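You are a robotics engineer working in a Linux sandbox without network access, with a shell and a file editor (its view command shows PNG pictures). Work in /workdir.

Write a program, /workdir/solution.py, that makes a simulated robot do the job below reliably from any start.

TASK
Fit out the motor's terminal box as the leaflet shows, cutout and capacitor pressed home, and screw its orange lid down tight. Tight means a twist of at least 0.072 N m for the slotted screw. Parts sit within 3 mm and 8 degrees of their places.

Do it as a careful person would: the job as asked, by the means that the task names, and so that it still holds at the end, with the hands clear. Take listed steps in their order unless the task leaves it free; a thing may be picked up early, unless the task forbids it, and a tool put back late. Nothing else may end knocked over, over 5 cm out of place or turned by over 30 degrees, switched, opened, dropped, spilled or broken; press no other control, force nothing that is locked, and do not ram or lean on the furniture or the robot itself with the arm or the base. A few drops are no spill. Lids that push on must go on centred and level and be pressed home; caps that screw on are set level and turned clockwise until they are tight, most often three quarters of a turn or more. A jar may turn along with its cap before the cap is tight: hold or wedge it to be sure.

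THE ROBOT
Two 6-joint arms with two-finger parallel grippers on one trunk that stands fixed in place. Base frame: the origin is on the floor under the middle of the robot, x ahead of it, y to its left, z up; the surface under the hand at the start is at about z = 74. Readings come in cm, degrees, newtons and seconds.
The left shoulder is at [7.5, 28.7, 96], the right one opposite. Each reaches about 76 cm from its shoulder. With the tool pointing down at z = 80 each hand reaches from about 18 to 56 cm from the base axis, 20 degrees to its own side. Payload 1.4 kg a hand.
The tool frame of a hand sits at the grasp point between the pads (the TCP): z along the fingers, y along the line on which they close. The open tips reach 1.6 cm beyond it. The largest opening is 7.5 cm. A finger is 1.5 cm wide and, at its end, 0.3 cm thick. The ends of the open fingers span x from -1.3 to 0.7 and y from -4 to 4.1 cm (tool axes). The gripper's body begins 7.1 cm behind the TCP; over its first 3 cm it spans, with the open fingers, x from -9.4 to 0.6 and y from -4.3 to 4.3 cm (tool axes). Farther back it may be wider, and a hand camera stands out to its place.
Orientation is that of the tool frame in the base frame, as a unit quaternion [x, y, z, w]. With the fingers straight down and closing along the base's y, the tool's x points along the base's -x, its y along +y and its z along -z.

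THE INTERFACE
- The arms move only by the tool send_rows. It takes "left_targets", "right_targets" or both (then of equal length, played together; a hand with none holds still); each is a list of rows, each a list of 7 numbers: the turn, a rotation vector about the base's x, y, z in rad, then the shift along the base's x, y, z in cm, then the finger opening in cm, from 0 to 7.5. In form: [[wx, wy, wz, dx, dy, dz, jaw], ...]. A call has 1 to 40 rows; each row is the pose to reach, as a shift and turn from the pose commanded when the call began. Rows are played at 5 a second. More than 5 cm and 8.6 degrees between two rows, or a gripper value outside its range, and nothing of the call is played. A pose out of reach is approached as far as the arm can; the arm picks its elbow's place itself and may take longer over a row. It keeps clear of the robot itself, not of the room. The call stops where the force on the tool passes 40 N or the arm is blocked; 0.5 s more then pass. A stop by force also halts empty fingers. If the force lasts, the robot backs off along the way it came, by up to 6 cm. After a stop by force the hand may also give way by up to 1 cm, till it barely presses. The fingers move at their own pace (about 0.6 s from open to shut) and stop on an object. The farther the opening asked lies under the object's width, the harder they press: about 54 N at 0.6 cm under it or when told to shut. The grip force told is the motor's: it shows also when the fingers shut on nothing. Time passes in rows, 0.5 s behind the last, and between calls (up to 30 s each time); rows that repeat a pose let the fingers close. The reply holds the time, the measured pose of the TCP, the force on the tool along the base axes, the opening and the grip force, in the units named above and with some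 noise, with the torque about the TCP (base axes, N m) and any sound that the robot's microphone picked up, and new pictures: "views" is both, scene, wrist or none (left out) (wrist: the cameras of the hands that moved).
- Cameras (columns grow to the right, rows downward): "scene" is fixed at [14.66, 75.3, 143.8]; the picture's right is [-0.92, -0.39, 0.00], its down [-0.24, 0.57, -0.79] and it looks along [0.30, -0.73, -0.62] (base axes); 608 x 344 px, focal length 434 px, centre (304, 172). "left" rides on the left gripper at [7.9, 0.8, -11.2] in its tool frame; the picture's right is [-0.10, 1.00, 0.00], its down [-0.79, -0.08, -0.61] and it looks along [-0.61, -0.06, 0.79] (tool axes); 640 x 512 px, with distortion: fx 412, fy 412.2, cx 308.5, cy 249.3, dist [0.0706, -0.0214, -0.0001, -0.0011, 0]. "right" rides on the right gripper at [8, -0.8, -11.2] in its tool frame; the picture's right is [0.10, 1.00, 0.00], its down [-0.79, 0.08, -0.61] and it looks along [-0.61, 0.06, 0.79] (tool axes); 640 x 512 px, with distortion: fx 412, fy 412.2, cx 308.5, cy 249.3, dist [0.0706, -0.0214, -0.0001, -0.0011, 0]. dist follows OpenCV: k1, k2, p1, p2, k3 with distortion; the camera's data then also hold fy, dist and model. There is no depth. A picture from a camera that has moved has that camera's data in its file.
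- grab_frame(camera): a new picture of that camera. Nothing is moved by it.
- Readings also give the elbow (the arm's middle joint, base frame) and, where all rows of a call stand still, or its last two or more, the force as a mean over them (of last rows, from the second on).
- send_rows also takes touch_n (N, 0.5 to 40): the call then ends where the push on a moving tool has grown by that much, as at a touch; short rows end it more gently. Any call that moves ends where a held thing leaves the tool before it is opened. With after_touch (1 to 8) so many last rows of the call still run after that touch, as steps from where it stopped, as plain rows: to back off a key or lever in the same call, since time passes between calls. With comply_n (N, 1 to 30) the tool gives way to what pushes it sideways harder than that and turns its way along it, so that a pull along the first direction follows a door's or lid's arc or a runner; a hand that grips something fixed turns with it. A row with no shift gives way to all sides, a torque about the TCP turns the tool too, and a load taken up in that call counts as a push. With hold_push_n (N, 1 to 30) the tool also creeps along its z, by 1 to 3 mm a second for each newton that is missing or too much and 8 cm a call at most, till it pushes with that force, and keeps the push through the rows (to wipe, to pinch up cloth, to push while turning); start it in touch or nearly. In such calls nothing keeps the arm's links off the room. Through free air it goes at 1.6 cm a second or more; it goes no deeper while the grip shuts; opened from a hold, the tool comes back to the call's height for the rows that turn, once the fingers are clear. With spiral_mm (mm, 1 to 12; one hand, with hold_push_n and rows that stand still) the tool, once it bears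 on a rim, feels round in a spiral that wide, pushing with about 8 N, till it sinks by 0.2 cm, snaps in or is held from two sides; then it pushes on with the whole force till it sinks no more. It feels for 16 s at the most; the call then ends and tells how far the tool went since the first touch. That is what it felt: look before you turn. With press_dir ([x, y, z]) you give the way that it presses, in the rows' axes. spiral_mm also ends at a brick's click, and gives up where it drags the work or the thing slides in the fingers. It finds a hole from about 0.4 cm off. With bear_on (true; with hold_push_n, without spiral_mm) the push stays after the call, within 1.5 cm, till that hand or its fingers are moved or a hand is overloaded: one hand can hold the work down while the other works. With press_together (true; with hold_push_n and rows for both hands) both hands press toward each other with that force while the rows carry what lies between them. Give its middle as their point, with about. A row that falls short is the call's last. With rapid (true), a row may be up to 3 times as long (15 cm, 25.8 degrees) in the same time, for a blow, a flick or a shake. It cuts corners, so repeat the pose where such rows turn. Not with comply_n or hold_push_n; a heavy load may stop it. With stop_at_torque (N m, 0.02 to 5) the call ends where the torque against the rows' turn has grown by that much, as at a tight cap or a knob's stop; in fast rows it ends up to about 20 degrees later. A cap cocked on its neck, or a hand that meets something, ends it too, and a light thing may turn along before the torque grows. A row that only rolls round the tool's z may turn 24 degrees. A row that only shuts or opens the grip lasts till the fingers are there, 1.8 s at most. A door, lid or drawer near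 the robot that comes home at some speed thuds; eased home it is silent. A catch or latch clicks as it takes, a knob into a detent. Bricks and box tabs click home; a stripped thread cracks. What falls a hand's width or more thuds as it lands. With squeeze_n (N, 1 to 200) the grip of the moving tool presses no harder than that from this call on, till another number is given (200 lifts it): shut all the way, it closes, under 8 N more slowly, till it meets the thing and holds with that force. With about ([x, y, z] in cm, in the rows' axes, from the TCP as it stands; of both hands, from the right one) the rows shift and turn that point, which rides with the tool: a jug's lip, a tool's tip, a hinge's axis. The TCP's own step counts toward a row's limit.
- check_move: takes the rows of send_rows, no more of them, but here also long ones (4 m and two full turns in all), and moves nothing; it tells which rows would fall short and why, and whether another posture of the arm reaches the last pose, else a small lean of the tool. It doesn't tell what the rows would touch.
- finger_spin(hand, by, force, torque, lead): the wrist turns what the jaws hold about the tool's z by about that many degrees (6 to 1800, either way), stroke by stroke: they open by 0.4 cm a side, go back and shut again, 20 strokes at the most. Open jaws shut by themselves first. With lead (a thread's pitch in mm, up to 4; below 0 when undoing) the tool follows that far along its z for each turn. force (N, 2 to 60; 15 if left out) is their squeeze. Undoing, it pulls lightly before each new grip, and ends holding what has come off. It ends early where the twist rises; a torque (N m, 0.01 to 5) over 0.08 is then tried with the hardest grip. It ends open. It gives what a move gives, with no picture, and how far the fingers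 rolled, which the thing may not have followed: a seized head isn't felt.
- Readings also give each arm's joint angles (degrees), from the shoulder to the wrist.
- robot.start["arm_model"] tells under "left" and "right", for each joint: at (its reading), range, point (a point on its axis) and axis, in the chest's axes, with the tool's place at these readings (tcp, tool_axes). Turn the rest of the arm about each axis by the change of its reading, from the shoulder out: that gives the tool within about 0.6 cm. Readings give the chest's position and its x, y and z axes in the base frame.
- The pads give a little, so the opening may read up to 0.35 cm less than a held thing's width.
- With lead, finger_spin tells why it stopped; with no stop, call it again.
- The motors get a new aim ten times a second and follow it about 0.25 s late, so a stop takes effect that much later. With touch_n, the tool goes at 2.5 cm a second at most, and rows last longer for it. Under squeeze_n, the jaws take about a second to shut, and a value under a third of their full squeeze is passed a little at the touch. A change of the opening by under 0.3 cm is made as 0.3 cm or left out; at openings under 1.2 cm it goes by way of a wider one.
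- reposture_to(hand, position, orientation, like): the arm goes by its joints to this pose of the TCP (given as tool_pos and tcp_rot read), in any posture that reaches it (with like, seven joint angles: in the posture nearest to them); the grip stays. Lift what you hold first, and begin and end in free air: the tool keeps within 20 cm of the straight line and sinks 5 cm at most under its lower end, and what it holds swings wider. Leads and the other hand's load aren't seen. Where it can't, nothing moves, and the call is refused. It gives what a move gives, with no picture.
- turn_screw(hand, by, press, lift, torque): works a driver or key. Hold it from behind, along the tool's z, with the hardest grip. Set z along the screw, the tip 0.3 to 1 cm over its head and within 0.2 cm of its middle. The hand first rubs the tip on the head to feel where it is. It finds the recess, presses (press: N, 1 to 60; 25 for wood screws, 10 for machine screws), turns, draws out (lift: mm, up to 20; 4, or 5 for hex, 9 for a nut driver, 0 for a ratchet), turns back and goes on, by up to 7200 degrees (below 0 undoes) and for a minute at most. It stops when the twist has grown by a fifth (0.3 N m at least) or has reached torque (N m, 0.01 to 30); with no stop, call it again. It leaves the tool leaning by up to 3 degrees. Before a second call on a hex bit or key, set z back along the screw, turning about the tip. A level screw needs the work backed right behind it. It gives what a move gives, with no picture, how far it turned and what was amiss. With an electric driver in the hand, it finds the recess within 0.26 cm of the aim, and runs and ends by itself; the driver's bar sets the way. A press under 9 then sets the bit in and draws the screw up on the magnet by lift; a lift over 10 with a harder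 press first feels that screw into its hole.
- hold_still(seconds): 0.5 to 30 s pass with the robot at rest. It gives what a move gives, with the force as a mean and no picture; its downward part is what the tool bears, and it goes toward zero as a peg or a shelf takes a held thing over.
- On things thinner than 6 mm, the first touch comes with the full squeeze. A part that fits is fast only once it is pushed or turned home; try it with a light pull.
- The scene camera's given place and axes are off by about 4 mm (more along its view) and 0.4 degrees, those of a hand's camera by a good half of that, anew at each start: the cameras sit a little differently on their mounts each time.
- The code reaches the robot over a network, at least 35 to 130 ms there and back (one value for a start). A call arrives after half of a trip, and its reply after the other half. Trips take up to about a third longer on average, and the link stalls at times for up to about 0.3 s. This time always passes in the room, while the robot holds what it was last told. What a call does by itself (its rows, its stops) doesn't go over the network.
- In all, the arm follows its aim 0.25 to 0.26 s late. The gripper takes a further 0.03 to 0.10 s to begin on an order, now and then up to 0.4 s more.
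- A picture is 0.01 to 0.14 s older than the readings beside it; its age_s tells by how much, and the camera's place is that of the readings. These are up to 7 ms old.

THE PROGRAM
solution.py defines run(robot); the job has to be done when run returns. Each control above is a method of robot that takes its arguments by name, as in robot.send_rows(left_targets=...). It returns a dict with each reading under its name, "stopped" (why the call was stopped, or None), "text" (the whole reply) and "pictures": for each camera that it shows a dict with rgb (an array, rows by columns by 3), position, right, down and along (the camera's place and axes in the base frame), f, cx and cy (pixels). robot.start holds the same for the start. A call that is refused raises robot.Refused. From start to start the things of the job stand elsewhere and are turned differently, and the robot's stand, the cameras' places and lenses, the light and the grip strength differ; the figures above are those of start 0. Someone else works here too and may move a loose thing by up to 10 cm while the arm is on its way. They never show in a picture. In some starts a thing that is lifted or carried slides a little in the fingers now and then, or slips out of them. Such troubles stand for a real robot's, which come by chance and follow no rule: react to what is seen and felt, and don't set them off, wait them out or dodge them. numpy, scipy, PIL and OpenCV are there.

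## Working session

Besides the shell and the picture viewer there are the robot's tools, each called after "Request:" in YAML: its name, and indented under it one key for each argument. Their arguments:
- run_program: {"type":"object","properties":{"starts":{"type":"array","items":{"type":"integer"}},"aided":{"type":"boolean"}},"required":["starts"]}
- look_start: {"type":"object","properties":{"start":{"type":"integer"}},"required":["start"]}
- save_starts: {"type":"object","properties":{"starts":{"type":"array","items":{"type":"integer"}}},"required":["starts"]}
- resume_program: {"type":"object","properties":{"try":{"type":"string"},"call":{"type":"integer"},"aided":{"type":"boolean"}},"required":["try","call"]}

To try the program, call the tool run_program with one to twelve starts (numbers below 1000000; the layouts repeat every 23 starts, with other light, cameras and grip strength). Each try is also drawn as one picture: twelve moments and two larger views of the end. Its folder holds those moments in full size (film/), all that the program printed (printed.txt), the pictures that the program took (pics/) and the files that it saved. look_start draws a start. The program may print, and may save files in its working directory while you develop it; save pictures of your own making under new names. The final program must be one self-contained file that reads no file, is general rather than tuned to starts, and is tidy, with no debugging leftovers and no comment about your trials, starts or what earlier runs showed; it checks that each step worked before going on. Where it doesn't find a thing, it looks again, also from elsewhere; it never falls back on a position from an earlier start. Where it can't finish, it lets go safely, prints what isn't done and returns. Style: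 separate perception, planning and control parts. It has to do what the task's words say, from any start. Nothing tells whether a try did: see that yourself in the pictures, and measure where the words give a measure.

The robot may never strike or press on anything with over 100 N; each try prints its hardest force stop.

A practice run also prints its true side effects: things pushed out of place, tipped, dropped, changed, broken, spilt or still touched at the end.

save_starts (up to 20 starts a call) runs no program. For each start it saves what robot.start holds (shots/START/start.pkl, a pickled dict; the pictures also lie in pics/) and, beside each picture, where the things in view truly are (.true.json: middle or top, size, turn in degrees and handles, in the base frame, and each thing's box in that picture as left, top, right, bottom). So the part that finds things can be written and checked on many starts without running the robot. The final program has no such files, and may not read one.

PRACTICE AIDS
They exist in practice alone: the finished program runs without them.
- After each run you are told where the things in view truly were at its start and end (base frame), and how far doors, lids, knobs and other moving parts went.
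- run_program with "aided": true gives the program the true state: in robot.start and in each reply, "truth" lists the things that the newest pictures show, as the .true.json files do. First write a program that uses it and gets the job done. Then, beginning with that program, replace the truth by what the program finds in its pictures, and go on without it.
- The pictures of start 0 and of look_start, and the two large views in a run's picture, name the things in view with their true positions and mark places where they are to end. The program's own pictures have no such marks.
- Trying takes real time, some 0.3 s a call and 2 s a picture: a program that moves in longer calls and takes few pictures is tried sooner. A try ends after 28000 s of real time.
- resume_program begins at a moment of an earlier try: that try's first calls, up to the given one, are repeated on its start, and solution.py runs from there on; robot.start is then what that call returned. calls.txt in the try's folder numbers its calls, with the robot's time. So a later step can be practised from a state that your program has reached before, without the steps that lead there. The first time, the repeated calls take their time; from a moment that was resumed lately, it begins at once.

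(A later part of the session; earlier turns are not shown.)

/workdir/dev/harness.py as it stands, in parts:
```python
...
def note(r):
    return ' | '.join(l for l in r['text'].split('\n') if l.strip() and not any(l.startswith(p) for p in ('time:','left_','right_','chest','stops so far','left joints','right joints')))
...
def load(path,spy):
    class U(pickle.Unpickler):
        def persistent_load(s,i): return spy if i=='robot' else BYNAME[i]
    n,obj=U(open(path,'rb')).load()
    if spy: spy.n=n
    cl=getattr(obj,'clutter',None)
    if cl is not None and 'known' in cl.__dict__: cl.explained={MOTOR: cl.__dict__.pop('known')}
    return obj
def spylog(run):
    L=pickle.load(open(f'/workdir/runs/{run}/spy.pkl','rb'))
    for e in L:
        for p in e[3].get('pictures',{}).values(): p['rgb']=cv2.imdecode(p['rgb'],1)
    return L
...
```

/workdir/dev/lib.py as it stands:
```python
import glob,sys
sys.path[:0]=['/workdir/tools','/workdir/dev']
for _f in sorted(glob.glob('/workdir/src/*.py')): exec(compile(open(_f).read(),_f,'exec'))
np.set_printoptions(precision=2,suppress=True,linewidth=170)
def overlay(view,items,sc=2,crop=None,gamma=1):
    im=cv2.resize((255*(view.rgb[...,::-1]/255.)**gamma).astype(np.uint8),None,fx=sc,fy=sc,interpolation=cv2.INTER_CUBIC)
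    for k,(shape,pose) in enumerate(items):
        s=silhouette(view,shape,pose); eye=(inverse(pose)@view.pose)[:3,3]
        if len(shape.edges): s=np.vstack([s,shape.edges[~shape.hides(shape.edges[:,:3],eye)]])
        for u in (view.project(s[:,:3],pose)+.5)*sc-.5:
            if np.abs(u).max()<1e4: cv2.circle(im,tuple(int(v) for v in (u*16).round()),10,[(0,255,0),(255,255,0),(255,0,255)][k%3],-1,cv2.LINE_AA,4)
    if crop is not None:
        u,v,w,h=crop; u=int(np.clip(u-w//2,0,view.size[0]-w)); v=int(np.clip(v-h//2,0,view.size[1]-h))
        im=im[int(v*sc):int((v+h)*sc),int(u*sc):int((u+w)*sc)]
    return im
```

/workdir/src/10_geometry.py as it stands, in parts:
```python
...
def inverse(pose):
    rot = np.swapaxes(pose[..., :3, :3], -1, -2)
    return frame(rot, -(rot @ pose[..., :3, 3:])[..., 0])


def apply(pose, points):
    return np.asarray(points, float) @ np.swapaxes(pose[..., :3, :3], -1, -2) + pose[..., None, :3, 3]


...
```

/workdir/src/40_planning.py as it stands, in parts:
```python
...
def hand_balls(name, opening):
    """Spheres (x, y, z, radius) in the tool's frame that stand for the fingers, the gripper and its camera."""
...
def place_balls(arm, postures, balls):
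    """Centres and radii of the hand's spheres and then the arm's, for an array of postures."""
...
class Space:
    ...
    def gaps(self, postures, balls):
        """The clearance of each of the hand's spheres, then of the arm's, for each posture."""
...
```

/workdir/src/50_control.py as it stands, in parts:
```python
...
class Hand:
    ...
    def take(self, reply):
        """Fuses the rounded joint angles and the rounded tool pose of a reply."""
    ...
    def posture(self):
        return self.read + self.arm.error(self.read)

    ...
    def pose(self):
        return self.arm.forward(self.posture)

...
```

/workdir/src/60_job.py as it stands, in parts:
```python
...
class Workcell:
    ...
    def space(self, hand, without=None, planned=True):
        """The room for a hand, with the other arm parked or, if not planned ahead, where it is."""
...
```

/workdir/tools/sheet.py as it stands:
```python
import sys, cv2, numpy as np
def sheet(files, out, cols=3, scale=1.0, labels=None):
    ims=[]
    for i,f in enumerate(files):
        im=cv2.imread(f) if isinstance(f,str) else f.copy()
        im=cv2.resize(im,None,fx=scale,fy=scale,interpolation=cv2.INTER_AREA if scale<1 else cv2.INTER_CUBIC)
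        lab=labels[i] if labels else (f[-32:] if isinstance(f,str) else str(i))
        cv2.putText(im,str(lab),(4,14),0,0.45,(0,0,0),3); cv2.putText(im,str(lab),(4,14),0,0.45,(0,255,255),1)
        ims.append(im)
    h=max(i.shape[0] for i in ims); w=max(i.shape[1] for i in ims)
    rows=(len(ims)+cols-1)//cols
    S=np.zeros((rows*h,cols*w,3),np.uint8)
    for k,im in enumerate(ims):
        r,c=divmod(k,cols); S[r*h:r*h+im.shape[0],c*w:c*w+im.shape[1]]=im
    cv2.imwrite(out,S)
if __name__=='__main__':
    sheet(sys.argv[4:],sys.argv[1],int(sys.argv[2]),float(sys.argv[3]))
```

```bash
cd /workdir && sed -n '/^def bare_metal/,$p' src/37_bench.py; grep -n "^def \|^class " src/37_bench.py src/40_planning.py src/30_vision.py src/20_shapes.py src/10_geometry.py
```

```text
def bare_metal(view):
    return np.minimum(tones(view).grey, 1 - redness(view))


def fit_screw(view, shape, start, prior, reaches, **options):
    """The fit of a screw or of its head, whose share also counts how much of the head shows bare metal."""
    fit = fit_shape(view, shape, start, prior, reaches, **options)
    head = view.paint(HEAD, fit.pose) & ~view.blind
    fit.share = (fit.share + min(bare_metal(view)[head].sum() / (0.7 * head.sum() + 1), 1)) / 2
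    return fit


def find_seated(view, part, pose, screens):
    """The pose of a part that should be at a pose, if the picture shows it there or close by; else None."""
    fitter, least = (fit_screw, 0.65) if part is SCREW else (fit_shape, 0.55)
    starts = [pose, best_shift(view, part.shape, pose, 0.8, screens)]
    fits = [fitter(view, part.shape, s, belief(4, 0.3), (5, 3, 2, 2), anchor=pose, screens=screens) for s in starts]
    fit = max(fits, key=lambda f: f.share)
    return fit.pose if fit.share > least else None


def lid_on_box(view, box):
    """The lid's pose in the box's frame, from a picture that shows a wall under it; None if it shows none."""
    starts = [best_shift(view, LID.shape, box @ frame(tilt), 1.2) for tilt in (np.eye(3), rx(3), rx(-3), ry(3), ry(-3))]
    lid = max((fit_shape(view, LID.shape, s, belief(3, 0.7), (8, 5, 3, 2, 2)) for s in starts), key=lambda f: f.share)
    under, screens = frame(box[:3, :3], lid.pose[:3, 3]), [(LID.shape, lid.pose)]
    starts = [under, best_shift(view, WALLS, under, 0.8, screens)]
    fits = [fit_shape(view, WALLS, s, belief(0.6, (0.15, 0.4, 0.3)), (5, 3, 2, 2), anchor=under, screens=screens) for s in starts]
    walls = max(fits, key=lambda f: f.share)
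    clear = min(lid.share, walls.share) > 0.78 and walls.information[4, 4] > 0.03**-2
    return inverse(walls.pose) @ lid.pose if clear else None


def head_height(view, hole, screens):
    """How high a screw's head stands over its hole; None if the picture shows none."""
    prior = belief(0.3, (0.05, 0.05, 0.2))
    fits = [fit_screw(view, HEAD, hole @ shift(z=z), prior, (4, 3, 2, 2), screens=screens) for z in (0.0, 0.2, 0.4, 0.6)]
    fit = max(fits, key=lambda f: f.share)
    return (inverse(hole) @ fit.pose)[2, 3] if fit.share > 0.7 else None


def fit_held_screw(view, grip, along_sight, screens):
    """A screw is too small for its distance or its lean to be measured: it is only moved across the line of sight."""
    prior = turned_belief(along_sight.T @ grip[:3, :3], (0.5, 0.03, 0.5), (0.15, 0.04, 0.01))
    starts = [view.tool @ shift(*along_sight @ (x, 0, 0)) @ grip for x in (0, -0.25, 0.25, -0.5, 0.5, -0.75, 0.75)]
    starts += [fit_shape(view, SCREW.shape, s, prior, (5, 3, 2), bare_metal(view), screens=screens).pose for s in starts[:3]]
    fits = [fit_screw(view, SCREW.shape, start, prior, (3, 2, 2), screens=screens) for start in starts]
    most, known = max(fit.count for fit in fits) + 1, starts[0][:3, 3]
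    return max(fits, key=lambda fit: fit.share + 0.4 * fit.count / most - 0.4 * np.linalg.norm(fit.pose[:3, 3] - known))


def fit_held(view, part, grip, screens=()):
    """The fit of a part in the fingers. Where it no longer matches the known grip, it has slid or turned. Its size
    in the picture tells how far away it is."""
    along_sight = ry(heading((grip - inverse(view.tool) @ view.pose)[[2, 0], 3]))
    if part is SCREW:
        return fit_held_screw(view, grip, along_sight, screens)
    prior = turned_belief(along_sight.T @ grip[:3, :3], 0.5, (0.15, 0.04, 0.15))
    fits = [fit_shape(view, part.shape, view.tool @ grip, prior, (4, 3, 2, 2), screens=screens)]
    if fits[0].share < 0.8:
        prior = turned_belief(along_sight.T @ grip[:3, :3], (1.5, 8, 1.5), (0.3, 0.04, 0.3))
        slides = [along_sight @ (x, 0, z) for x in (-0.4, 0, 0.4) for z in ((0, 0.4, 0.8) if part is LID else (0,))]
        slides += [-drop * view.tool[2, :3] * (1, 0, 1) for drop in (0.5, 1.0, 1.5, 2.0) if drop < part.radius / 2]
        turned = [frame(ry(turn)) @ shift(z=-1) @ grip for turn in ((-30, -15, 15, 30) if part is LID else (-15, 15))]
        for start in [shift(*slide) @ grip for slide in slides] + [shift(z=1) @ t for t in turned]:
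            fits.append(fit_shape(view, part.shape, view.tool @ start, prior, (10, 7, 4, 3, 2, 2), screens=screens))
    return max(fits, key=lambda fit: fit.share + 0.1 * (fit is fits[0]))
src/37_bench.py:11:def hues(image):
src/37_bench.py:18:def wood_colour(views, box):
src/37_bench.py:25:def ramp(values, low, high):
src/37_bench.py:29:def convex_outline(mask, share):
src/37_bench.py:39:class Tones:
src/37_bench.py:67:def tones(view):
src/37_bench.py:71:class Clutter:
src/37_bench.py:145:class Spot:
src/37_bench.py:152:def off_bench(view, box):
src/37_bench.py:158:def find_spots(view, box):
src/37_bench.py:178:def group_spots(spots):
src/37_bench.py:191:def marks_score(view, part, pose):
src/37_bench.py:209:def part_region(view, part):
src/37_bench.py:215:def rough_matches(view, part, poses, reach, hidden):
src/37_bench.py:223:def refine_resting(view, part, pose, hidden):
src/37_bench.py:230:class Thing:
src/37_bench.py:245:def wood_around(view, part, pose, hidden):
src/37_bench.py:252:def recognise(spots, part, box):
src/37_bench.py:271:def assign(groups, wanted, box):
src/37_bench.py:284:def refit_resting(view, part, pose, prior, reach):
src/37_bench.py:298:def find_again(view, thing):
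src/37_bench.py:307:def find_at_fingertips(view, thing):
src/37_bench.py:318:def bare_metal(view):
src/37_bench.py:322:def fit_screw(view, shape, start, prior, reaches, **options):
src/37_bench.py:330:def find_seated(view, part, pose, screens):
src/37_bench.py:339:def lid_on_box(view, box):
src/37_bench.py:351:def head_height(view, hole, screens):
src/37_bench.py:359:def fit_held_screw(view, grip, along_sight, screens):
src/37_bench.py:369:def fit_held(view, part, grip, screens=()):
src/40_planning.py:12:class Obstacle:
src/40_planning.py:26:def bounds(pose, points):
src/40_planning.py:31:def part_obstacles(part, pose):
src/40_planning.py:37:def motor_obstacles(box):
src/40_planning.py:57:def ball_grid(xs, ys, z, radius):
src/40_planning.py:61:def hand_balls(name, opening):
src/40_planning.py:75:def carried_balls(part, grip):
src/40_planning.py:81:def place_balls(arm, postures, balls):
src/40_planning.py:91:def arm_obstacles(arm, posture, opening):
src/40_planning.py:102:class Space:
src/40_planning.py:154:def resampled(path, step):
src/40_planning.py:161:def between(a, b):
src/40_planning.py:165:class Route:
src/40_planning.py:217:def plan_path(space, start, goal, balls, rng):
src/40_planning.py:229:def all_grasps(part):
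src/40_planning.py:244:def lean_cost(tools):
src/40_planning.py:251:class Station:
src/40_planning.py:276:def on_bench(part, pose):
src/40_planning.py:280:def bench_stops(part, rests, space, clutter, box, count=4):
src/40_planning.py:299:class Move:
src/40_planning.py:308:def plan_moves(part, source, goals, stops, spaces, bias=0.0):
src/40_planning.py:359:def skewed_pinches(thing, space, width, rng, count=25000):
src/40_planning.py:383:def plan_fetch(thing, stops, spaces, rng):
src/40_planning.py:406:def easiest_stop(stops, space, grip, width):
src/40_planning.py:413:def any_way_up(stop, part, grip, width):
src/40_planning.py:420:def viewpoints(space, target, distances, rng, steepest, judge=None, count=5000, keep=300):
src/40_planning.py:441:def spread_out(postures, cost, count, used=()):
src/40_planning.py:450:def tour(postures, start):
src/40_planning.py:457:def in_sight(view, camera, points, box):
src/40_planning.py:469:def plan_sweep(spaces, lenses, views, points, box, rng, times=2, most=16):
src/40_planning.py:490:def fingertips(tilt):
src/40_planning.py:499:def plan_press(spaces, top, newtons, opening, yaws):
src/40_planning.py:515:def plan_strokes(spaces, hole):
src/40_planning.py:530:class Doubt:
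src/30_vision.py:8:class View:
src/30_vision.py:68:def fill_hull(mask, pixels):
src/30_vision.py:73:def grown(mask, pixels):
src/30_vision.py:81:def sample(image, pixels):
src/30_vision.py:86:def silhouette(view, shape, pose):
src/30_vision.py:111:def pixels_and_normals(view, samples, pose):
src/30_vision.py:117:def find_edges(image, pixels, normals, reach):
src/30_vision.py:137:class Fit:
src/30_vision.py:144:def belief(turn, place):
src/30_vision.py:149:def visible_edges(view, shape, pose, inner, screens):
src/30_vision.py:163:def fit_shape(view, shape, pose, prior, reaches, region=None, covered=None, anchor=None, screens=()):
src/30_vision.py:195:def redness(view):
src/30_vision.py:201:def moved_in_picture(view, pose, pixels):
src/30_vision.py:209:def edge_maps(view):
src/30_vision.py:219:def best_shift(view, shape, pose, reach, screens=()):
src/20_shapes.py:8:def cuboid(x0, x1, y0, y1, z0, z1):
src/20_shapes.py:12:def rod(axis, centre, *sections, sides=24):
src/20_shapes.py:19:def line(a, b, spacing=0.35):
src/20_shapes.py:27:def outline(corners, spacing=0.35):
src/20_shapes.py:31:def rectangle(x, y, z, half_x, half_y, spacing=0.35):
src/20_shapes.py:36:def cuboid_edges(half_x, half_y, z0, z1, spacing=0.2):
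src/20_shapes.py:41:def circle(x, y, z, radius, count=10):
src/20_shapes.py:47:class Shape:
src/20_shapes.py:81:def label_edges(spacing):
src/20_shapes.py:85:def box_shape():
src/20_shapes.py:113:def motor_shape():
src/20_shapes.py:133:def finger_shape(opening, sections=FINGER):
src/20_shapes.py:141:def brick(half_x, half_y, half_z, radius):
src/20_shapes.py:149:def block_shape():
src/20_shapes.py:155:def cutout_shape():
src/20_shapes.py:161:def grommet_shape():
src/20_shapes.py:168:def capacitor_shape():
src/20_shapes.py:176:def lid_shape():
src/20_shapes.py:186:def screw_shape():
src/10_geometry.py:24:def axis_turn(axis, angle):
src/10_geometry.py:36:def rx(degrees):
src/10_geometry.py:40:def ry(degrees):
src/10_geometry.py:44:def rz(degrees):
src/10_geometry.py:48:def exp_rot(vector):
src/10_geometry.py:52:def log_rot(matrix):
src/10_geometry.py:56:def frame(rot=np.eye(3), pos=(0, 0, 0)):
src/10_geometry.py:65:def shift(x=0.0, y=0.0, z=0.0):
src/10_geometry.py:69:def inverse(pose):
src/10_geometry.py:74:def apply(pose, points):
src/10_geometry.py:78:def twist(pose):
src/10_geometry.py:83:def from_twist(values):
src/10_geometry.py:87:def angle_between(pose_a, pose_b):
src/10_geometry.py:92:def heading(vector):
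src/10_geometry.py:96:def wrap(degrees, period=360.0):
src/10_geometry.py:100:def unit(vector):
src/10_geometry.py:104:def first(items):
src/10_geometry.py:108:def nearest_rotation(matrix):
src/10_geometry.py:127:class Arm:
```

```bash
cd /workdir && sed -n 60,80p src/20_shapes.py; sed -n 176,192p src/20_shapes.py; sed -n 1,160p src/40_planning.py; sed -n 110,126p src/10_geometry.py
```

```text
        hidden = np.zeros(len(points), bool)
        for faces in self.faces:
            slope = ray @ faces[:, :3].T
            reach = -(points @ faces[:, :3].T + faces[:, 3] + skin) / np.where(slope == 0, 1e-12, slope)
            enter = np.where(slope < 0, reach, 0).max(1)
            hidden |= np.maximum(enter, 0) < np.minimum(np.where(slope >= 0, reach, np.inf).min(1), length)
        return hidden


CORNERS = ((-1, -1), (-1, 1), (1, -1), (1, 1))

# The box's frame: origin in the middle of the rim, y along the motor's shaft towards the fan, z up.
BOX_X, BOX_Y, BOX_WALL, BOX_HEIGHT, BOX_FLOOR = 5.2, 6.4, 0.3, 2.5, -2.2
RIM_Z = TABLE_Z + 14.6
HOLES = np.array([(4.3 * i, 5.5 * j, 0.0) for i, j in CORNERS])
NOTCH_HALF, NOTCH_DEPTH = 0.75, 1.6
SOCKET = np.array([-3.0, -2.7, -1.5])
PEGS = np.array([-3.0, 2.2, BOX_FLOOR])
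CLIPS = np.array([0.8, 0.0, -1.9])


def lid_shape():
    hood = np.maximum(brick(HOOD_X, HOOD_Y, LID_TOP, 0.45)[0], (-9, -9, 0))
    edges = [circle(x, y, LID_PLATE, 0.283, 16) for x, y, _ in HOLES]
    edges += [line((-2.4, y, LID_PLATE), (2.4, y, LID_PLATE)) for y in (-HOOD_Y, HOOD_Y)]
    return Shape([cuboid(-5.215, 5.215, -6.415, 6.415, 0, LID_PLATE), hood], edges, 0.3)


HEAD_RADIUS, HEAD_HEIGHT, SHANK_RADIUS, SHANK_LENGTH = 0.4, 0.33, 0.24, 1.46


def screw_shape():
    head = rod(2, (0, 0, 0), (0, HEAD_RADIUS), (HEAD_HEIGHT - 0.05, HEAD_RADIUS), (HEAD_HEIGHT, HEAD_RADIUS - 0.05))
    shank = rod(2, (0, 0, 0), (-SHANK_LENGTH, 0.19), (0.07 - SHANK_LENGTH, SHANK_RADIUS), (0, SHANK_RADIUS))
    return Shape([head, shank], [], 0.07)


HEAD = Shape(screw_shape().solids[:1], [], 0.06)


# ======================================================================================
# Planning: what is in the way, free paths, viewpoints, grasps and regrasps.
# ======================================================================================

FAR, BENCH_SPARE, BENCH_RISE = 4.0, 1.2, 2.5
STROKE_OPENING, STROKE_LIFT = 1.8, 1.5
JOINT_REACH = np.array([40.0, 40.0, 35.0, 22.0, 16.0, 10.0])


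class Obstacle:
    """A cuboid whose edges along its z may be rounded, as far as to a cylinder."""

    def __init__(self, pose, half, rounding=0.0):
        self.pose, self.half, self.rounding = pose, np.array(half, float), rounding
        self.extent = np.abs(pose[:3, :3]) @ self.half

    def distance(self, points):
        out = np.abs((points - self.pose[:3, 3]) @ self.pose[:3, :3]) - self.half
        section = out[:, :2] + self.rounding
        side = np.linalg.norm(np.maximum(section, 0), axis=1) + np.minimum(section.max(1), 0) - self.rounding
        return np.hypot(np.maximum(side, 0), np.maximum(out[:, 2], 0)) + np.minimum(np.maximum(side, out[:, 2]), 0)


def bounds(pose, points):
    low, high = np.min(points, 0), np.max(points, 0)
    return Obstacle(pose @ frame(pos=(low + high) / 2), (high - low) / 2)


def part_obstacles(part, pose):
    if part is CAPACITOR:
        return [Obstacle(pose @ frame(rx(90), (0, -0.2, 0)), (1.5, 1.5, 3.1), 1.5)]
    return [bounds(pose, solid) for solid in part.shape.solids] if part is LID else [bounds(pose, part.shape.points)]


def motor_obstacles(box):
    def barrel(y0, y1, radius):
        return Obstacle(box @ frame(rx(90), (0, (y0 + y1) / 2, -8.3)), (radius, radius, (y1 - y0) / 2), radius)

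    things = [barrel(-7, 7, 5.7), barrel(7, 10, 5.0), barrel(-9.6, -7, 3.6), barrel(-11.8, -9, 0.8)]
    things += [bounds(box, MOTOR_FOOT)] + [bounds(box, s) for s in BOX.solids]
    things += [Obstacle(box @ shift(x, y, -1.2), (0.6, 0.6, 1.2), 0.6) for x, y, _ in HOLES]
    things += [bounds(box, cuboid(-0.9, 0.9, -1.1, 1.1, -0.6, 0) + SOCKET)]
    for side in (-1, 1):
        things += [bounds(box, cuboid(x - 0.25, x + 0.25, side, side * 1.8, 0, 2.1) + CLIPS) for x in (-1.65, 1.65)]
    return things


STAND = [
    bounds(np.eye(4), PLATFORM.points),
    Obstacle(shift(-3, 0, 130), (4, 4, 42), 4),
    Obstacle(shift(5, 0, 60), (9, 9, 27), 9),
]


def ball_grid(xs, ys, z, radius):
    return [(x, y, z, radius) for x in xs for y in ys]


def hand_balls(name, opening):
    """Spheres (x, y, z, radius) in the tool's frame that stand for the fingers, the gripper and its camera."""
    sections, balls = np.vstack([FINGER, FINGER_ROOT[1:]])[::-1], []
    for z in (1.37, 1.0, 0.55, 0.0, -0.7, -1.5, -2.4, -3.5, -4.8, -6.2):
        back, front, thick = (np.interp(z, sections[:, 0], sections[:, k]) for k in (1, 2, 3))
        count = int(np.ceil((front - back - thick) / max(0.45, 0.9 * thick))) + 1
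        xs = np.linspace(back + thick / 2, front - thick / 2, count)
        balls += ball_grid(xs, np.array([-1, 1]) * (opening + thick) / 2, z, thick / 2 * (1 if z > -1 else 1.25))
    balls += ball_grid(np.linspace(-8.3, -0.5, 4), np.linspace(-3.3, 3.3, 4), -8.5, 1.9)
    camera = CAMERA_MOUNT[name][:3, 3] - CAMERA_MOUNT[name][:3, 2]
    balls += [(*camera, 2.4), (-4.4, 0, -12.5, 3.7), (-4.4, 0, -16.6, 4.0)]
    return np.array(balls + ball_grid((0.8, 2.8, 4.8), (camera[1] / 2,), -12.0, 1.1))


def carried_balls(part, grip):
    axes = [np.linspace(a, b, int((b - a) / 1.6) + 2) for a, b in zip(part.low, part.high)]
    points = np.stack(np.meshgrid(*axes), -1).reshape(-1, 3)
    return np.c_[apply(grip, points), np.full(len(points), 0.1)]


def place_balls(arm, postures, balls):
    """Centres and radii of the hand's spheres and then the arm's, for an array of postures."""
    tool, axes, joints = arm.chain(postures)
    shoulder, elbow, pitch, wrist = (joints[:, k] for k in (1, 2, 3, 4))
    links = [wrist + 4.5 * axes[:, 4], pitch] + [pitch + t * (elbow - pitch) for t in (0.2, 0.4, 0.6, 0.8, 1)]
    links += [shoulder + t * (elbow - shoulder) for t in (0.7, 0.45, 0.2)]
    radii = np.r_[balls[:, 3], 3.3, 4.5, 4, 4, 4.5, 5, 5, 4, 4, 4]
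    return np.concatenate([apply(tool, balls[:, :3]), np.stack(links, 1)], 1), radii


def arm_obstacles(arm, posture, opening):
    """An arm at rest, for the other one to keep away from."""
    tool, _, joints = arm.chain(posture)
    things = [bounds(tool, cuboid(-9.4, 1, -3 - opening / 2, 3 + opening / 2, -20, TIP_Z))]
    things += [bounds(tool, cuboid(0, 11, -3, 3, -14.5, -9.5))]
    for a, b in zip(joints[1:4], joints[2:5]):
        turn = Rotation.align_vectors([b - a], [Z])[0].as_matrix()
        things.append(Obstacle(frame(turn, (a + b) / 2), (5.5, 5.5, np.linalg.norm(b - a) / 2 + 5), 5.5))
    return things


class Space:
    """The room in which one arm may move."""

    def __init__(self, arm, obstacles, floor=TABLE_Z):
        self.arm, self.name, self.obstacles, self.floor = arm, arm.name, STAND + list(obstacles), floor

    def distance(self, points, reach):
        """How far points are from the nearest obstacle, where that is less than reach."""
        gap = np.full(len(points), float(reach))
        low, high = points.min(0) - reach, points.max(0) + reach
        for thing in self.obstacles:
            centre = thing.pose[:3, 3]
            if np.all(centre + thing.extent > low) and np.all(centre - thing.extent < high):
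                near = np.flatnonzero(np.abs(points[:, 2] - centre[2]) < thing.extent[2] + reach)
                near = near[np.all(np.abs(points[near, :2] - centre[:2]) < thing.extent[:2] + reach, 1)]
                gap[near] = np.minimum(gap[near], thing.distance(points[near]))
        return gap

    def gaps(self, postures, balls):
        """The clearance of each of the hand's spheres, then of the arm's, for each posture."""
        centres, radii = place_balls(self.arm, postures, balls)
        gap = self.distance(centres.reshape(-1, 3), FAR + 5).reshape(centres.shape[:2])
        gap = np.minimum(gap, centres[..., 2] - self.floor)
        hand = slice(0, len(balls))
        for own in (centres[:, -1:], centres[:, -2:-1], centres[:, -3:-2], self.arm.base - 2 * Z):
            gap[:, hand] = np.minimum(gap[:, hand], np.linalg.norm(centres[:, hand] - own, axis=2) - 5.5)
        return np.minimum(gap - radii, FAR)[:, :-1]

    def clearance(self, postures, balls):
        return self.gaps(np.atleast_2d(postures), balls).min(1)

    def strain(self, postures):
        """A cost that grows towards the joints' limits and a straight elbow; infinite beyond them."""
        room = self.arm.room(postures)
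        bend = np.degrees(postures[..., 2] - JOINT_LOW[2])
        cost = (np.maximum(11 - room, 0) / 6) ** 2 + (np.maximum(26 - bend, 0) / 15) ** 2
        return np.where(room > 3, cost, np.inf)

    def work_cost(self, tools, opening, touch=0.1):
        """The cost of working at these tool poses; only the fingertips may come as close as touch."""
        postures = self.arm.solve(tools)
        cost = self.strain(postures)
        open_ = np.flatnonzero(np.isfinite(cost))
        if len(open_):
            balls = hand_balls(self.name, opening)
            need = np.r_[np.interp(balls[:, 2], (-7, -2, 0.5), (0.6, 0.3, touch)), np.full(9, 1.0)]
            spare = (self.gaps(postures[open_], balls) - need) / (need + 0.3 - touch)
            least = spare.min(1)
            cost[open_] += np.where(least > 0, 1.5 * np.maximum(1 - least, 0) ** 2, np.inf)
        return cost


def resampled(path, step):
    """Postures at even steps along a path, with its two ends."""
    way = np.r_[0, np.cumsum(np.linalg.norm(np.diff(path, axis=0) * JOINT_REACH, axis=1))]
    at = np.linspace(0, way[-1], int(way[-1] / step) + 2)
    return np.stack([np.interp(at, way, angles) for angles in np.transpose(path)], 1)


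    return u @ vt


# ======================================================================================
# Kinematics of an arm. Joints: base turn, shoulder, elbow, wrist pitch, wrist yaw, roll.
# ======================================================================================

ARM_BASE = {"left": np.array([6.0, 30.0, 96.0]), "right": np.array([6.0, -30.0, 96.0])}
SHOULDER_OUT, UPPER_ARM, WRIST_LINK = 2.0, 26.4, 7.41
FOREARM = np.array([-6.0, 0.0, 24.5])
WRIST_TO_TCP = np.array([4.4, 0.0, 16.62])
JOINT_LOW = np.radians([-145.0, -80.0, 24.0, -88.0, -88.0, -118.0])
JOINT_HIGH = np.radians([145.0, 118.0, 175.0, 88.0, 88.0, 118.0])
JOINT_STIFFNESS = np.array([80.0, 80.0, 80.0, 10.0, 10.0, 10.0])
LINK_WEIGHTS, UNSEEN_GIVE = (14.0, 10.0, 8.5, 8.0), 0.065
```

```bash
cd /workdir && grep -n "HOOD_X\s*[,=]" src/20_shapes.py | head -3; grep -n "PLATFORM" src/*.py | head -3; sed -n 120,132p src/20_shapes.py; grep -n "meet the robot\|body" runs/064_start34/log.txt | head -8 | cut -c1-330; grep -l "meet the robot" runs/*/log.txt runs/*/printed.txt 2>/dev/null
```

```text
173:LID_PLATE, LID_TOP, LID_LIP, HOOD_X, HOOD_Y = 0.4, 3.06, 0.4, 2.86, 4.575
177:    hood = np.maximum(brick(HOOD_X, HOOD_Y, LID_TOP, 0.45)[0], (-9, -9, 0))
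src/20_shapes.py:121:PLATFORM = Shape([cuboid(-8, 16.3, -42, 42, 79.0, 86.8)])
src/37_bench.py:80:        self.explained = {MOTOR: self.footprint(MOTOR, box, 3), PLATFORM: self.footprint(PLATFORM, np.eye(4), 1)}
src/40_planning.py:51:    bounds(np.eye(4), PLATFORM.points),
WALLS = Shape([cuboid(-BOX_X, BOX_X, -BOX_Y, BOX_Y, -BOX_HEIGHT, 0)], [label_edges(0.1)], 0.1)
PLATFORM = Shape([cuboid(-8, 16.3, -42, 42, 79.0, 86.8)])

# A finger in the tool's frame: z, then the x of its two edges and its thickness at that z.
FINGER = np.array([(1.5, -0.52, 0.57, 0.25), (0.1, -1.85, 0.6, 0.49), (-1.3, -3.06, 0.6, 0.75), (-5.0, -5.7, 0.6, 2.3)])
FINGER_ROOT = np.array([FINGER[-1], (-7.1, -9.2, 0.7, 2.7)])
TIP_Z, FULL_OPENING = FINGER[0, 0], 7.5
CAMERA_MOUNT = {
    "left": frame(exp_rot(np.radians([-28.45, -31.37, 91.75])), (7.96, 0.81, -11.21)),
    "right": frame(exp_rot(np.radians([-30.59, -27.74, 81.07])), (7.96, -0.81, -11.21)),
}


70:  [239 t=444.6] right hand out of reach, approached as far as the arm can: row 3 (row 3: the arm would meet the robot's body; short by 0.4 cm and 0.0 degrees)
76:  [245 t=463.4] right hand out of reach, approached as far as the arm can: row 4 (row 4: the arm would meet the robot's body; short by 0.8 cm and 0.0 degrees)
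90:  [277 t=564.0] right hand out of reach, approached as far as the arm can: row 4 (row 4: the arm would meet the robot's body; short by 0.9 cm and 0.0 degrees)
96:  [291 t=614.8] right hand out of reach, approached as far as the arm can: row 3 (row 3: the arm would meet the robot's body; short by 0.7 cm and 0.0 degrees)
runs/064_start34/log.txt
```

```bash
cd /workdir && cut -c1-190 runs/064_start34/log.txt | grep -v " aim \|bear\| hold \|lid off" | sed -n '/fit the grommet/,$p' | head -50; ls runs/064_start34/ | head -50 | tr '\n' ' '; ls runs/064_start34/film
```

```text
[234 t=425] ===== fit the grommet
[236 t=430] PLAN grommet [ 17.46 -27.01] rest 0 score 0.99 right stop [ 25.79 -17.82] lean 25 cost 10.9  true ([17.5, -27.0, 74.9], 0, -173.0)
 again None
[238 t=443] TROUBLE the grommet is no longer where it was
Trying again: the grommet is no longer where it was.
  [239 t=444.6] right hand out of reach, approached as far as the arm can: row 3 (row 3: the arm would meet the robot's body; short by 0.4 cm and 0.0 degrees)
[239 t=445] TROUBLE a pose was out of the right arm's reach
[241 t=448] PLAN grommet [ 17.45 -26.98] rest 0 score 0.99 right stop [ 25.79 -17.82] lean 25 cost 10.8  true ([17.5, -27.0, 74.9], 0, -173.0)
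 again None
[244 t=462] TROUBLE the grommet is no longer where it was
Trying again: the grommet is no longer where it was.
  [245 t=463.4] right hand out of reach, approached as far as the arm can: row 4 (row 4: the arm would meet the robot's body; short by 0.8 cm and 0.0 degrees)
[245 t=463] TROUBLE a pose was out of the right arm's reach
[251 t=482] PLAN grommet [ 17.34 -27.55] rest 0 score 0.99 right stop [ 25.79 -17.82] lean 25 cost 12.3  true ([17.5, -27.0, 74.9], 0, -173.0)
  [257 t=507.2] the right forearm leant on something, up to 11 N | stopped in row 11 (right hand): the arm was blocked; the commanded pose is now the measured one
[258 t=508] TROUBLE stopped in row 11 (right hand): the arm was blocked; the commanded pose is now the measured one
Trying again: stopped in row 11 (right hand): the arm was blocked; the commanded pose is now the measured one.
[265 t=527] PLAN grommet [ 17.41 -27.53] rest 0 score 0.99 right stop [ 25.79 -17.82] lean 25 cost 12.3  true ([17.5, -27.0, 74.9], 0, -173.0)
  [269 t=548.0] the right forearm leant on something, up to 11 N | stopped in row 6 (right hand): the arm was blocked; the commanded pose is now the measured one
[270 t=549] TROUBLE stopped in row 6 (right hand): the arm was blocked; the commanded pose is now the measured one
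Trying again: stopped in row 6 (right hand): the arm was blocked; the commanded pose is now the measured one.
[274 t=553] PLAN grommet [ 17.46 -26.98] rest 0 score 0.99 right stop [ 25.79 -17.82] lean 25 cost 10.8  true ([17.5, -27.0, 74.9], 0, -173.0)
 again None
[276 t=562] TROUBLE the grommet is no longer where it was
Trying again: the grommet is no longer where it was.
  [277 t=564.0] right hand out of reach, approached as far as the arm can: row 4 (row 4: the arm would meet the robot's body; short by 0.9 cm and 0.0 degrees)
[277 t=564] TROUBLE a pose was out of the right arm's reach
[283 t=583] PLAN grommet [ 17.32 -27.51] rest 0 score 0.99 right stop [ 25.79 -17.82] lean 25 cost 11.7  true ([17.5, -27.0, 74.9], 0, -173.0)
 again None
[290 t=613] TROUBLE the grommet is no longer where it was
Trying again: the grommet is no longer where it was.
  [291 t=614.8] right hand out of reach, approached as far as the arm can: row 3 (row 3: the arm would meet the robot's body; short by 0.7 cm and 0.0 degrees)
[291 t=615] TROUBLE a pose was out of the right arm's reach
[297 t=634] PLAN grommet [ 17.33 -27.53] rest 0 score 0.99 right stop [ 25.79 -17.82] lean 25 cost 12.1  true ([17.5, -27.0, 74.9], 0, -173.0)
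  [303 t=665.6] the right forearm leant on something, up to 28 N | stopped in row 9 (right hand): the arm was blocked (forearm on something outside); the commanded pose is now the measured o
[304 t=666] TROUBLE stopped in row 9 (right hand): the arm was blocked (forearm on something outside); the commanded pose is now the measured one
Trying again: stopped in row 9 (right hand): the arm was blocked (forearm on something outside); the commanded pose is now the measured one.
[312 t=687] PLAN grommet [ 17.3  -27.54] rest 0 score 0.99 right stop [ 25.79 -17.82] lean 25 cost 12.2  true ([17.5, -27.0, 74.9], 0, -173.0)
  [317 t=716.6] the right forearm leant on something, up to 13 N | stopped in row 10 (right hand): the arm was blocked; the commanded pose is now the measured one
[318 t=717] TROUBLE stopped in row 10 (right hand): the arm was blocked; the commanded pose is now the measured one
104_seated.jpg 150_pre.jpg 158_held.jpg 161_cutout.jpg 163_cutout.jpg 165_cutout.jpg 167_cutout.jpg 169_cutout.jpg 181_seated.jpg 200_pre.jpg 207_held.jpg 210_capac.jpg 212_capac.jpg 214_capac.jpg 216_capac.jpg 221_seated.jpg 238_pre.jpg 238_trouble.jpg 239_trouble.jpg 244_pre.jpg 244_trouble.jpg 245_trouble.jpg 258_trouble.jpg 270_trouble.jpg 276_pre.jpg 276_trouble.jpg 277_trouble.jpg 290_pre.jpg 290_trouble.jpg 291_trouble.jpg 304_trouble.jpg 318_trouble.jpg 75_pre.jpg 81_held.jpg 84_block.jpg 86_block.jpg 88_block.jpg 90_block.jpg 96_block.jpg calls.txt film film.png log.txt pics printed.txt records.pkl s1.ck s2.ck s3.ck solution.py 00_0s.png
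01_20s.png
02_48s.png
03_92s.png
04_121s.png
05_171s.png
06_221s.png
07_277s.png
08_349s.png
09_492s.png
10_613s.png
11_727s.png
```

```bash
cd /workdir && python tools/sheet.py tmp/a.jpg 2 1 runs/064_start34/film/09_492s.png runs/064_start34/film/10_613s.png runs/064_start34/238_trouble.jpg runs/064_start34/304_trouble.jpg
```

```text
(no output)
```

View /workdir/tmp/a.jpg

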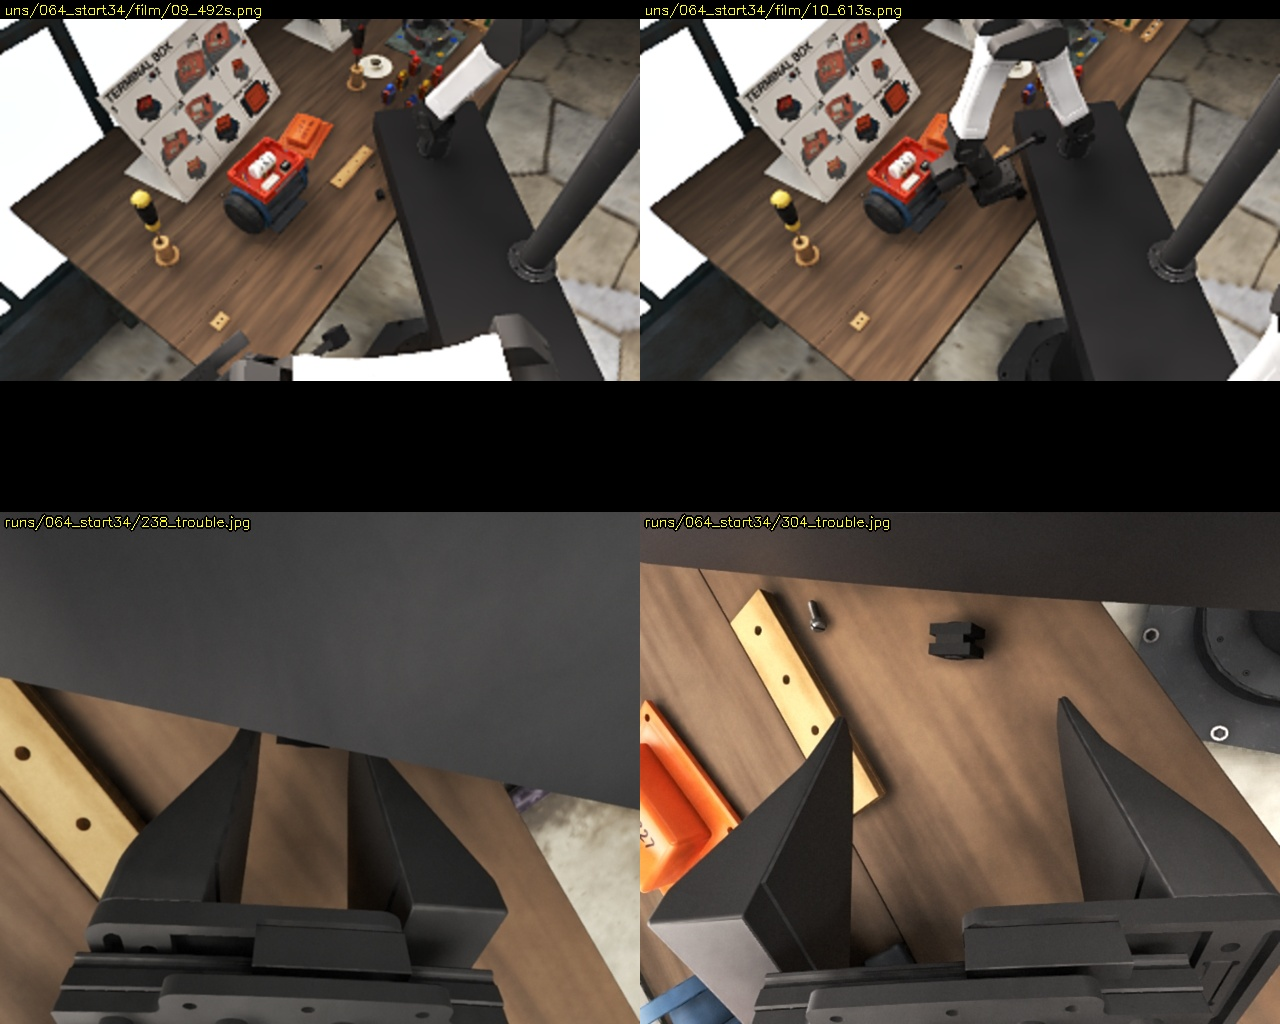

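```bash
cd /workdir/dev && cat > t1.py <<'E'
from harness import *
c=load('/workdir/runs/064_start34/s3.ck',None); L=spylog('064_start34'); h=c.hands['right']
for n,k,kw,q,tag in L:
    if n in (238,239,245,256,257,269,303,317):
        h.take(q); sp=c.space(h); balls=hand_balls('right',h.opening)
        g=sp.gaps(h.posture[None],balls)[0]; cen,rad=place_balls(h.arm,h.posture[None],balls)
        print(n,np.degrees(h.posture).round(),h.pose[:3,3].round(1),'hand gap',g[:len(balls)].min().round(2),balls[g[:len(balls)].argmin()].round(1),'arm',g[len(balls):].round(1))
        if n in(257,303):
            print(apply(inverse(c.box),cen[0,len(balls)-6:]).round(1)); print(note(q))
E
python t1.py; sed -n 127,192p ../src/10_geometry.py
```

```text
class Arm:
    """An arm's model: the readings' own, or one corrected by a shift of the base and offsets of the joints."""

    def __init__(self, name, base_shift=np.zeros(3), offsets=np.zeros(6)):
        self.name, self.base, self.offsets = name, ARM_BASE[name] + base_shift, offsets

    def chain(self, q):
        """The tool's pose, the joints' axes and a point on each, for one or many postures."""
        q = np.asarray(q, float)
        base = axis_turn(2, q[..., 0])
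        shoulder = self.base + base[..., :, 0] * SHOULDER_OUT
        elbow = shoulder + (base @ axis_turn(1, q[..., 1]))[..., :, 2] * UPPER_ARM
        pitch_joint = elbow + base @ axis_turn(1, q[..., 1] + q[..., 2]) @ FOREARM
        pitched = base @ axis_turn(1, q[..., 1] + q[..., 2] + q[..., 3] - np.pi)
        wrist = pitch_joint - pitched[..., :, 2] * WRIST_LINK
        yawed = pitched @ axis_turn(0, q[..., 4])
        rot = yawed @ axis_turn(2, q[..., 5]) @ DOWN
        side = base[..., :, 1]
        axes = np.stack([base[..., :, 2], side, side, side, pitched[..., :, 0], yawed[..., :, 2]], -2)
        points = np.stack([self.base + 0 * wrist, shoulder, elbow, pitch_joint, wrist, wrist], -2)
        return frame(rot, wrist + rot @ WRIST_TO_TCP), axes, points

    def forward(self, q):
        return self.chain(q)[0]

    def jacobian(self, q):
        """Rows: the tool's turn (rad), then the TCP's shift (cm), for each joint."""
        tool, axes, points = self.chain(q)
        return np.vstack([axes.T, np.cross(axes, tool[:3, 3] - points).T])

    def give(self, q, point, newtons):
        """How far the joints give when a point of the tool pushes down with this force."""
        _, axes, points = self.chain(q)
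        return -newtons * np.cross(axes, point - points)[..., 2] / 100 / JOINT_STIFFNESS

    def error(self, q):
        """The true joint angles less those read: the offsets, and the links' sag under their own weight."""
        tool, _, points = self.chain(q)
        centres = [*(points[1:4] + points[2:5]) / 2, apply(tool, [(-3.5, 0, -11)])[0]]
        sags = [self.give(q, c, w) * (np.arange(6) < n) for c, w, n in zip(centres, LINK_WEIGHTS, (2, 3, 4, 6))]
        return self.offsets + UNSEEN_GIVE * sum(sags)

    def solve(self, tool):
        """Elbow-up joint angles for one or many tool poses; the elbow is straight where out of reach."""
        rot = tool[..., :3, :3]
        wrist = tool[..., :3, 3] - rot @ WRIST_TO_TCP - self.base
        turn = np.arctan2(wrist[..., 1], wrist[..., 0])
        local = axis_turn(2, -turn) @ rot @ DOWN
        pitch = np.arctan2(local[..., 0, 2], local[..., 2, 2])
        out = np.hypot(wrist[..., 0], wrist[..., 1]) - SHOULDER_OUT + WRIST_LINK * np.sin(pitch)
        up = wrist[..., 2] + WRIST_LINK * np.cos(pitch)
        fore = np.linalg.norm(FOREARM)
        bend = np.arccos(np.clip((out**2 + up**2 - UPPER_ARM**2 - fore**2) / (2 * UPPER_ARM * fore), -1, 1))
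        shoulder = np.arctan2(out, up) - np.arctan2(fore * np.sin(bend), UPPER_ARM + fore * np.cos(bend))
        elbow = bend + np.arctan2(-FOREARM[0], FOREARM[2])
        yaw = -np.arcsin(np.clip(local[..., 1, 2], -1, 1))
        roll = np.arctan2(local[..., 1, 0], local[..., 1, 1])
        return np.stack([turn, shoulder, elbow, pitch + np.pi - shoulder - elbow, yaw, roll], -1)

    def limits(self):
        return JOINT_LOW + np.maximum(self.offsets, 0), JOINT_HIGH + np.minimum(self.offsets, 0)

    def room(self, q):
        """Degrees left to the nearest joint limit; negative where the posture is impossible."""
        low, high = self.limits()
        return np.degrees(np.minimum(q - low, high - q).min(-1))Traceback (most recent call last):
  File "/workdir/dev/t1.py", line 5, in <module>
    h.take(q); sp=c.space(h); balls=hand_balls('right',h.opening)
    ~~~~~~^^^
  File "/workdir/src/50_control.py", line 34, in take
    angles = np.radians(reply[name + "_joint angles"])[[0, 1, 3, 4, 5, 6]]
                        ~~~~~^^^^^^^^^^^^^^^^^^^^^^^^
KeyError: 'right_joint angles'
```

```bash
cd /workdir/dev && sed -i 's/if n in (238,239,245,256,257,269,303,317):/if n in (237,239,245,256,257,269,303,317) and k!="grab_frame":/' t1.py && python t1.py
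```

```text
237 [ 12.  25. 137.  43.   2.  -5.] [ 17.8 -26.9  78.5] hand gap 0.74 [0.3 1.9 0.  0.3] arm [1.7 4.  4.  4.  4.  4.  4.  4.  4. ]
239 [ 12.  21. 137.  47.   2.  -5.] [ 17.7 -26.9  80.3] hand gap 0.05 [0.4 1.8 1.4 0.1] arm [2.4 4.  4.  4.  4.  4.  4.  4.  4. ]
245 [ 12.  21. 136.  48.   2.  -5.] [ 17.8 -26.8  80.6] hand gap 0.21 [0.4 1.8 1.4 0.1] arm [2.6 4.  4.  4.  4.  4.  4.  4.  4. ]
256 [ 23.  -0. 125.  47.   2.   1.] [ 28.7 -20.3  89.1] hand gap 4.0 [-0.5 -1.8  1.4  0.1] arm [4. 4. 4. 4. 4. 4. 4. 4. 4.]
257 [ 12.  24. 138.  41.   2.  -3.] [ 18.4 -26.9  78.5] hand gap 1.19 [-0.5  1.8  1.4  0.1] arm [1.8 4.  4.  4.  4.  4.  4.  4.  4. ]
[[-19.7 -19.1   4.3]
 [-13.2  -8.8  -0.3]
 [-12.2  -7.6   3.5]
 [-15.8 -13.1   1.3]
 [-16.9 -14.6   2.1]
 [-18.  -16.1   2.8]
 [-10.   -4.1   1.8]
 [-10.6  -5.1  10.3]
 [-12.1  -7.4  14.6]
 [-13.6  -9.7  18.9]
 [-15.  -12.   23.1]
 [-16.5 -14.2  27.4]
 [-17.9 -16.5  31.6]
 [-19.7 -19.2  24.4]
 [-21.1 -21.4  18.4]
 [-22.5 -23.7  12.3]]
the right forearm leant on something, up to 11 N | stopped in row 11 (right hand): the arm was blocked; the commanded pose is now the measured one
269 [ 12.  24. 137.  43.   2.  -3.] [ 18.4 -26.8  78.9] hand gap 1.1 [0.4 1.9 0.6 0.2] arm [1.8 4.  4.  4.  4.  4.  4.  4.  4. ]
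303 [ 12.  22. 138.  41.   1.  -4.] [ 19.1 -27.1  78.8] hand gap 1.54 [-0.2  1.8  1.4  0.1] arm [1.8 4.  4.  4.  4.  4.  4.  4.  4. ]
[[-19.5 -19.1   4.5]
 [-12.8  -8.8   0.3]
 [-11.9  -7.6   4.2]
 [-15.5 -13.1   1.7]
 [-16.6 -14.6   2.4]
 [-17.7 -16.    3.1]
 [ -9.6  -4.1   2.6]
 [-10.5  -5.4  11.1]
 [-12.   -7.7  15.3]
 [-13.6 -10.1  19.4]
 [-15.1 -12.5  23.6]
 [-16.7 -14.9  27.8]
 [-18.2 -17.2  32. ]
 [-19.9 -19.7  24.6]
 [-21.2 -21.8  18.5]
 [-22.6 -23.8  12.4]]
the right forearm leant on something, up to 28 N | stopped in row 9 (right hand): the arm was blocked (forearm on something outside); the commanded pose is now the measured one
317 [ 12.  24. 136.  42.   3.  -3.] [ 18.9 -26.5  78.7] hand gap 1.42 [-0.5 -1.8  1.4  0.1] arm [1.7 4.  4.  4.  4.  4.  4.  4.  4. ]
```

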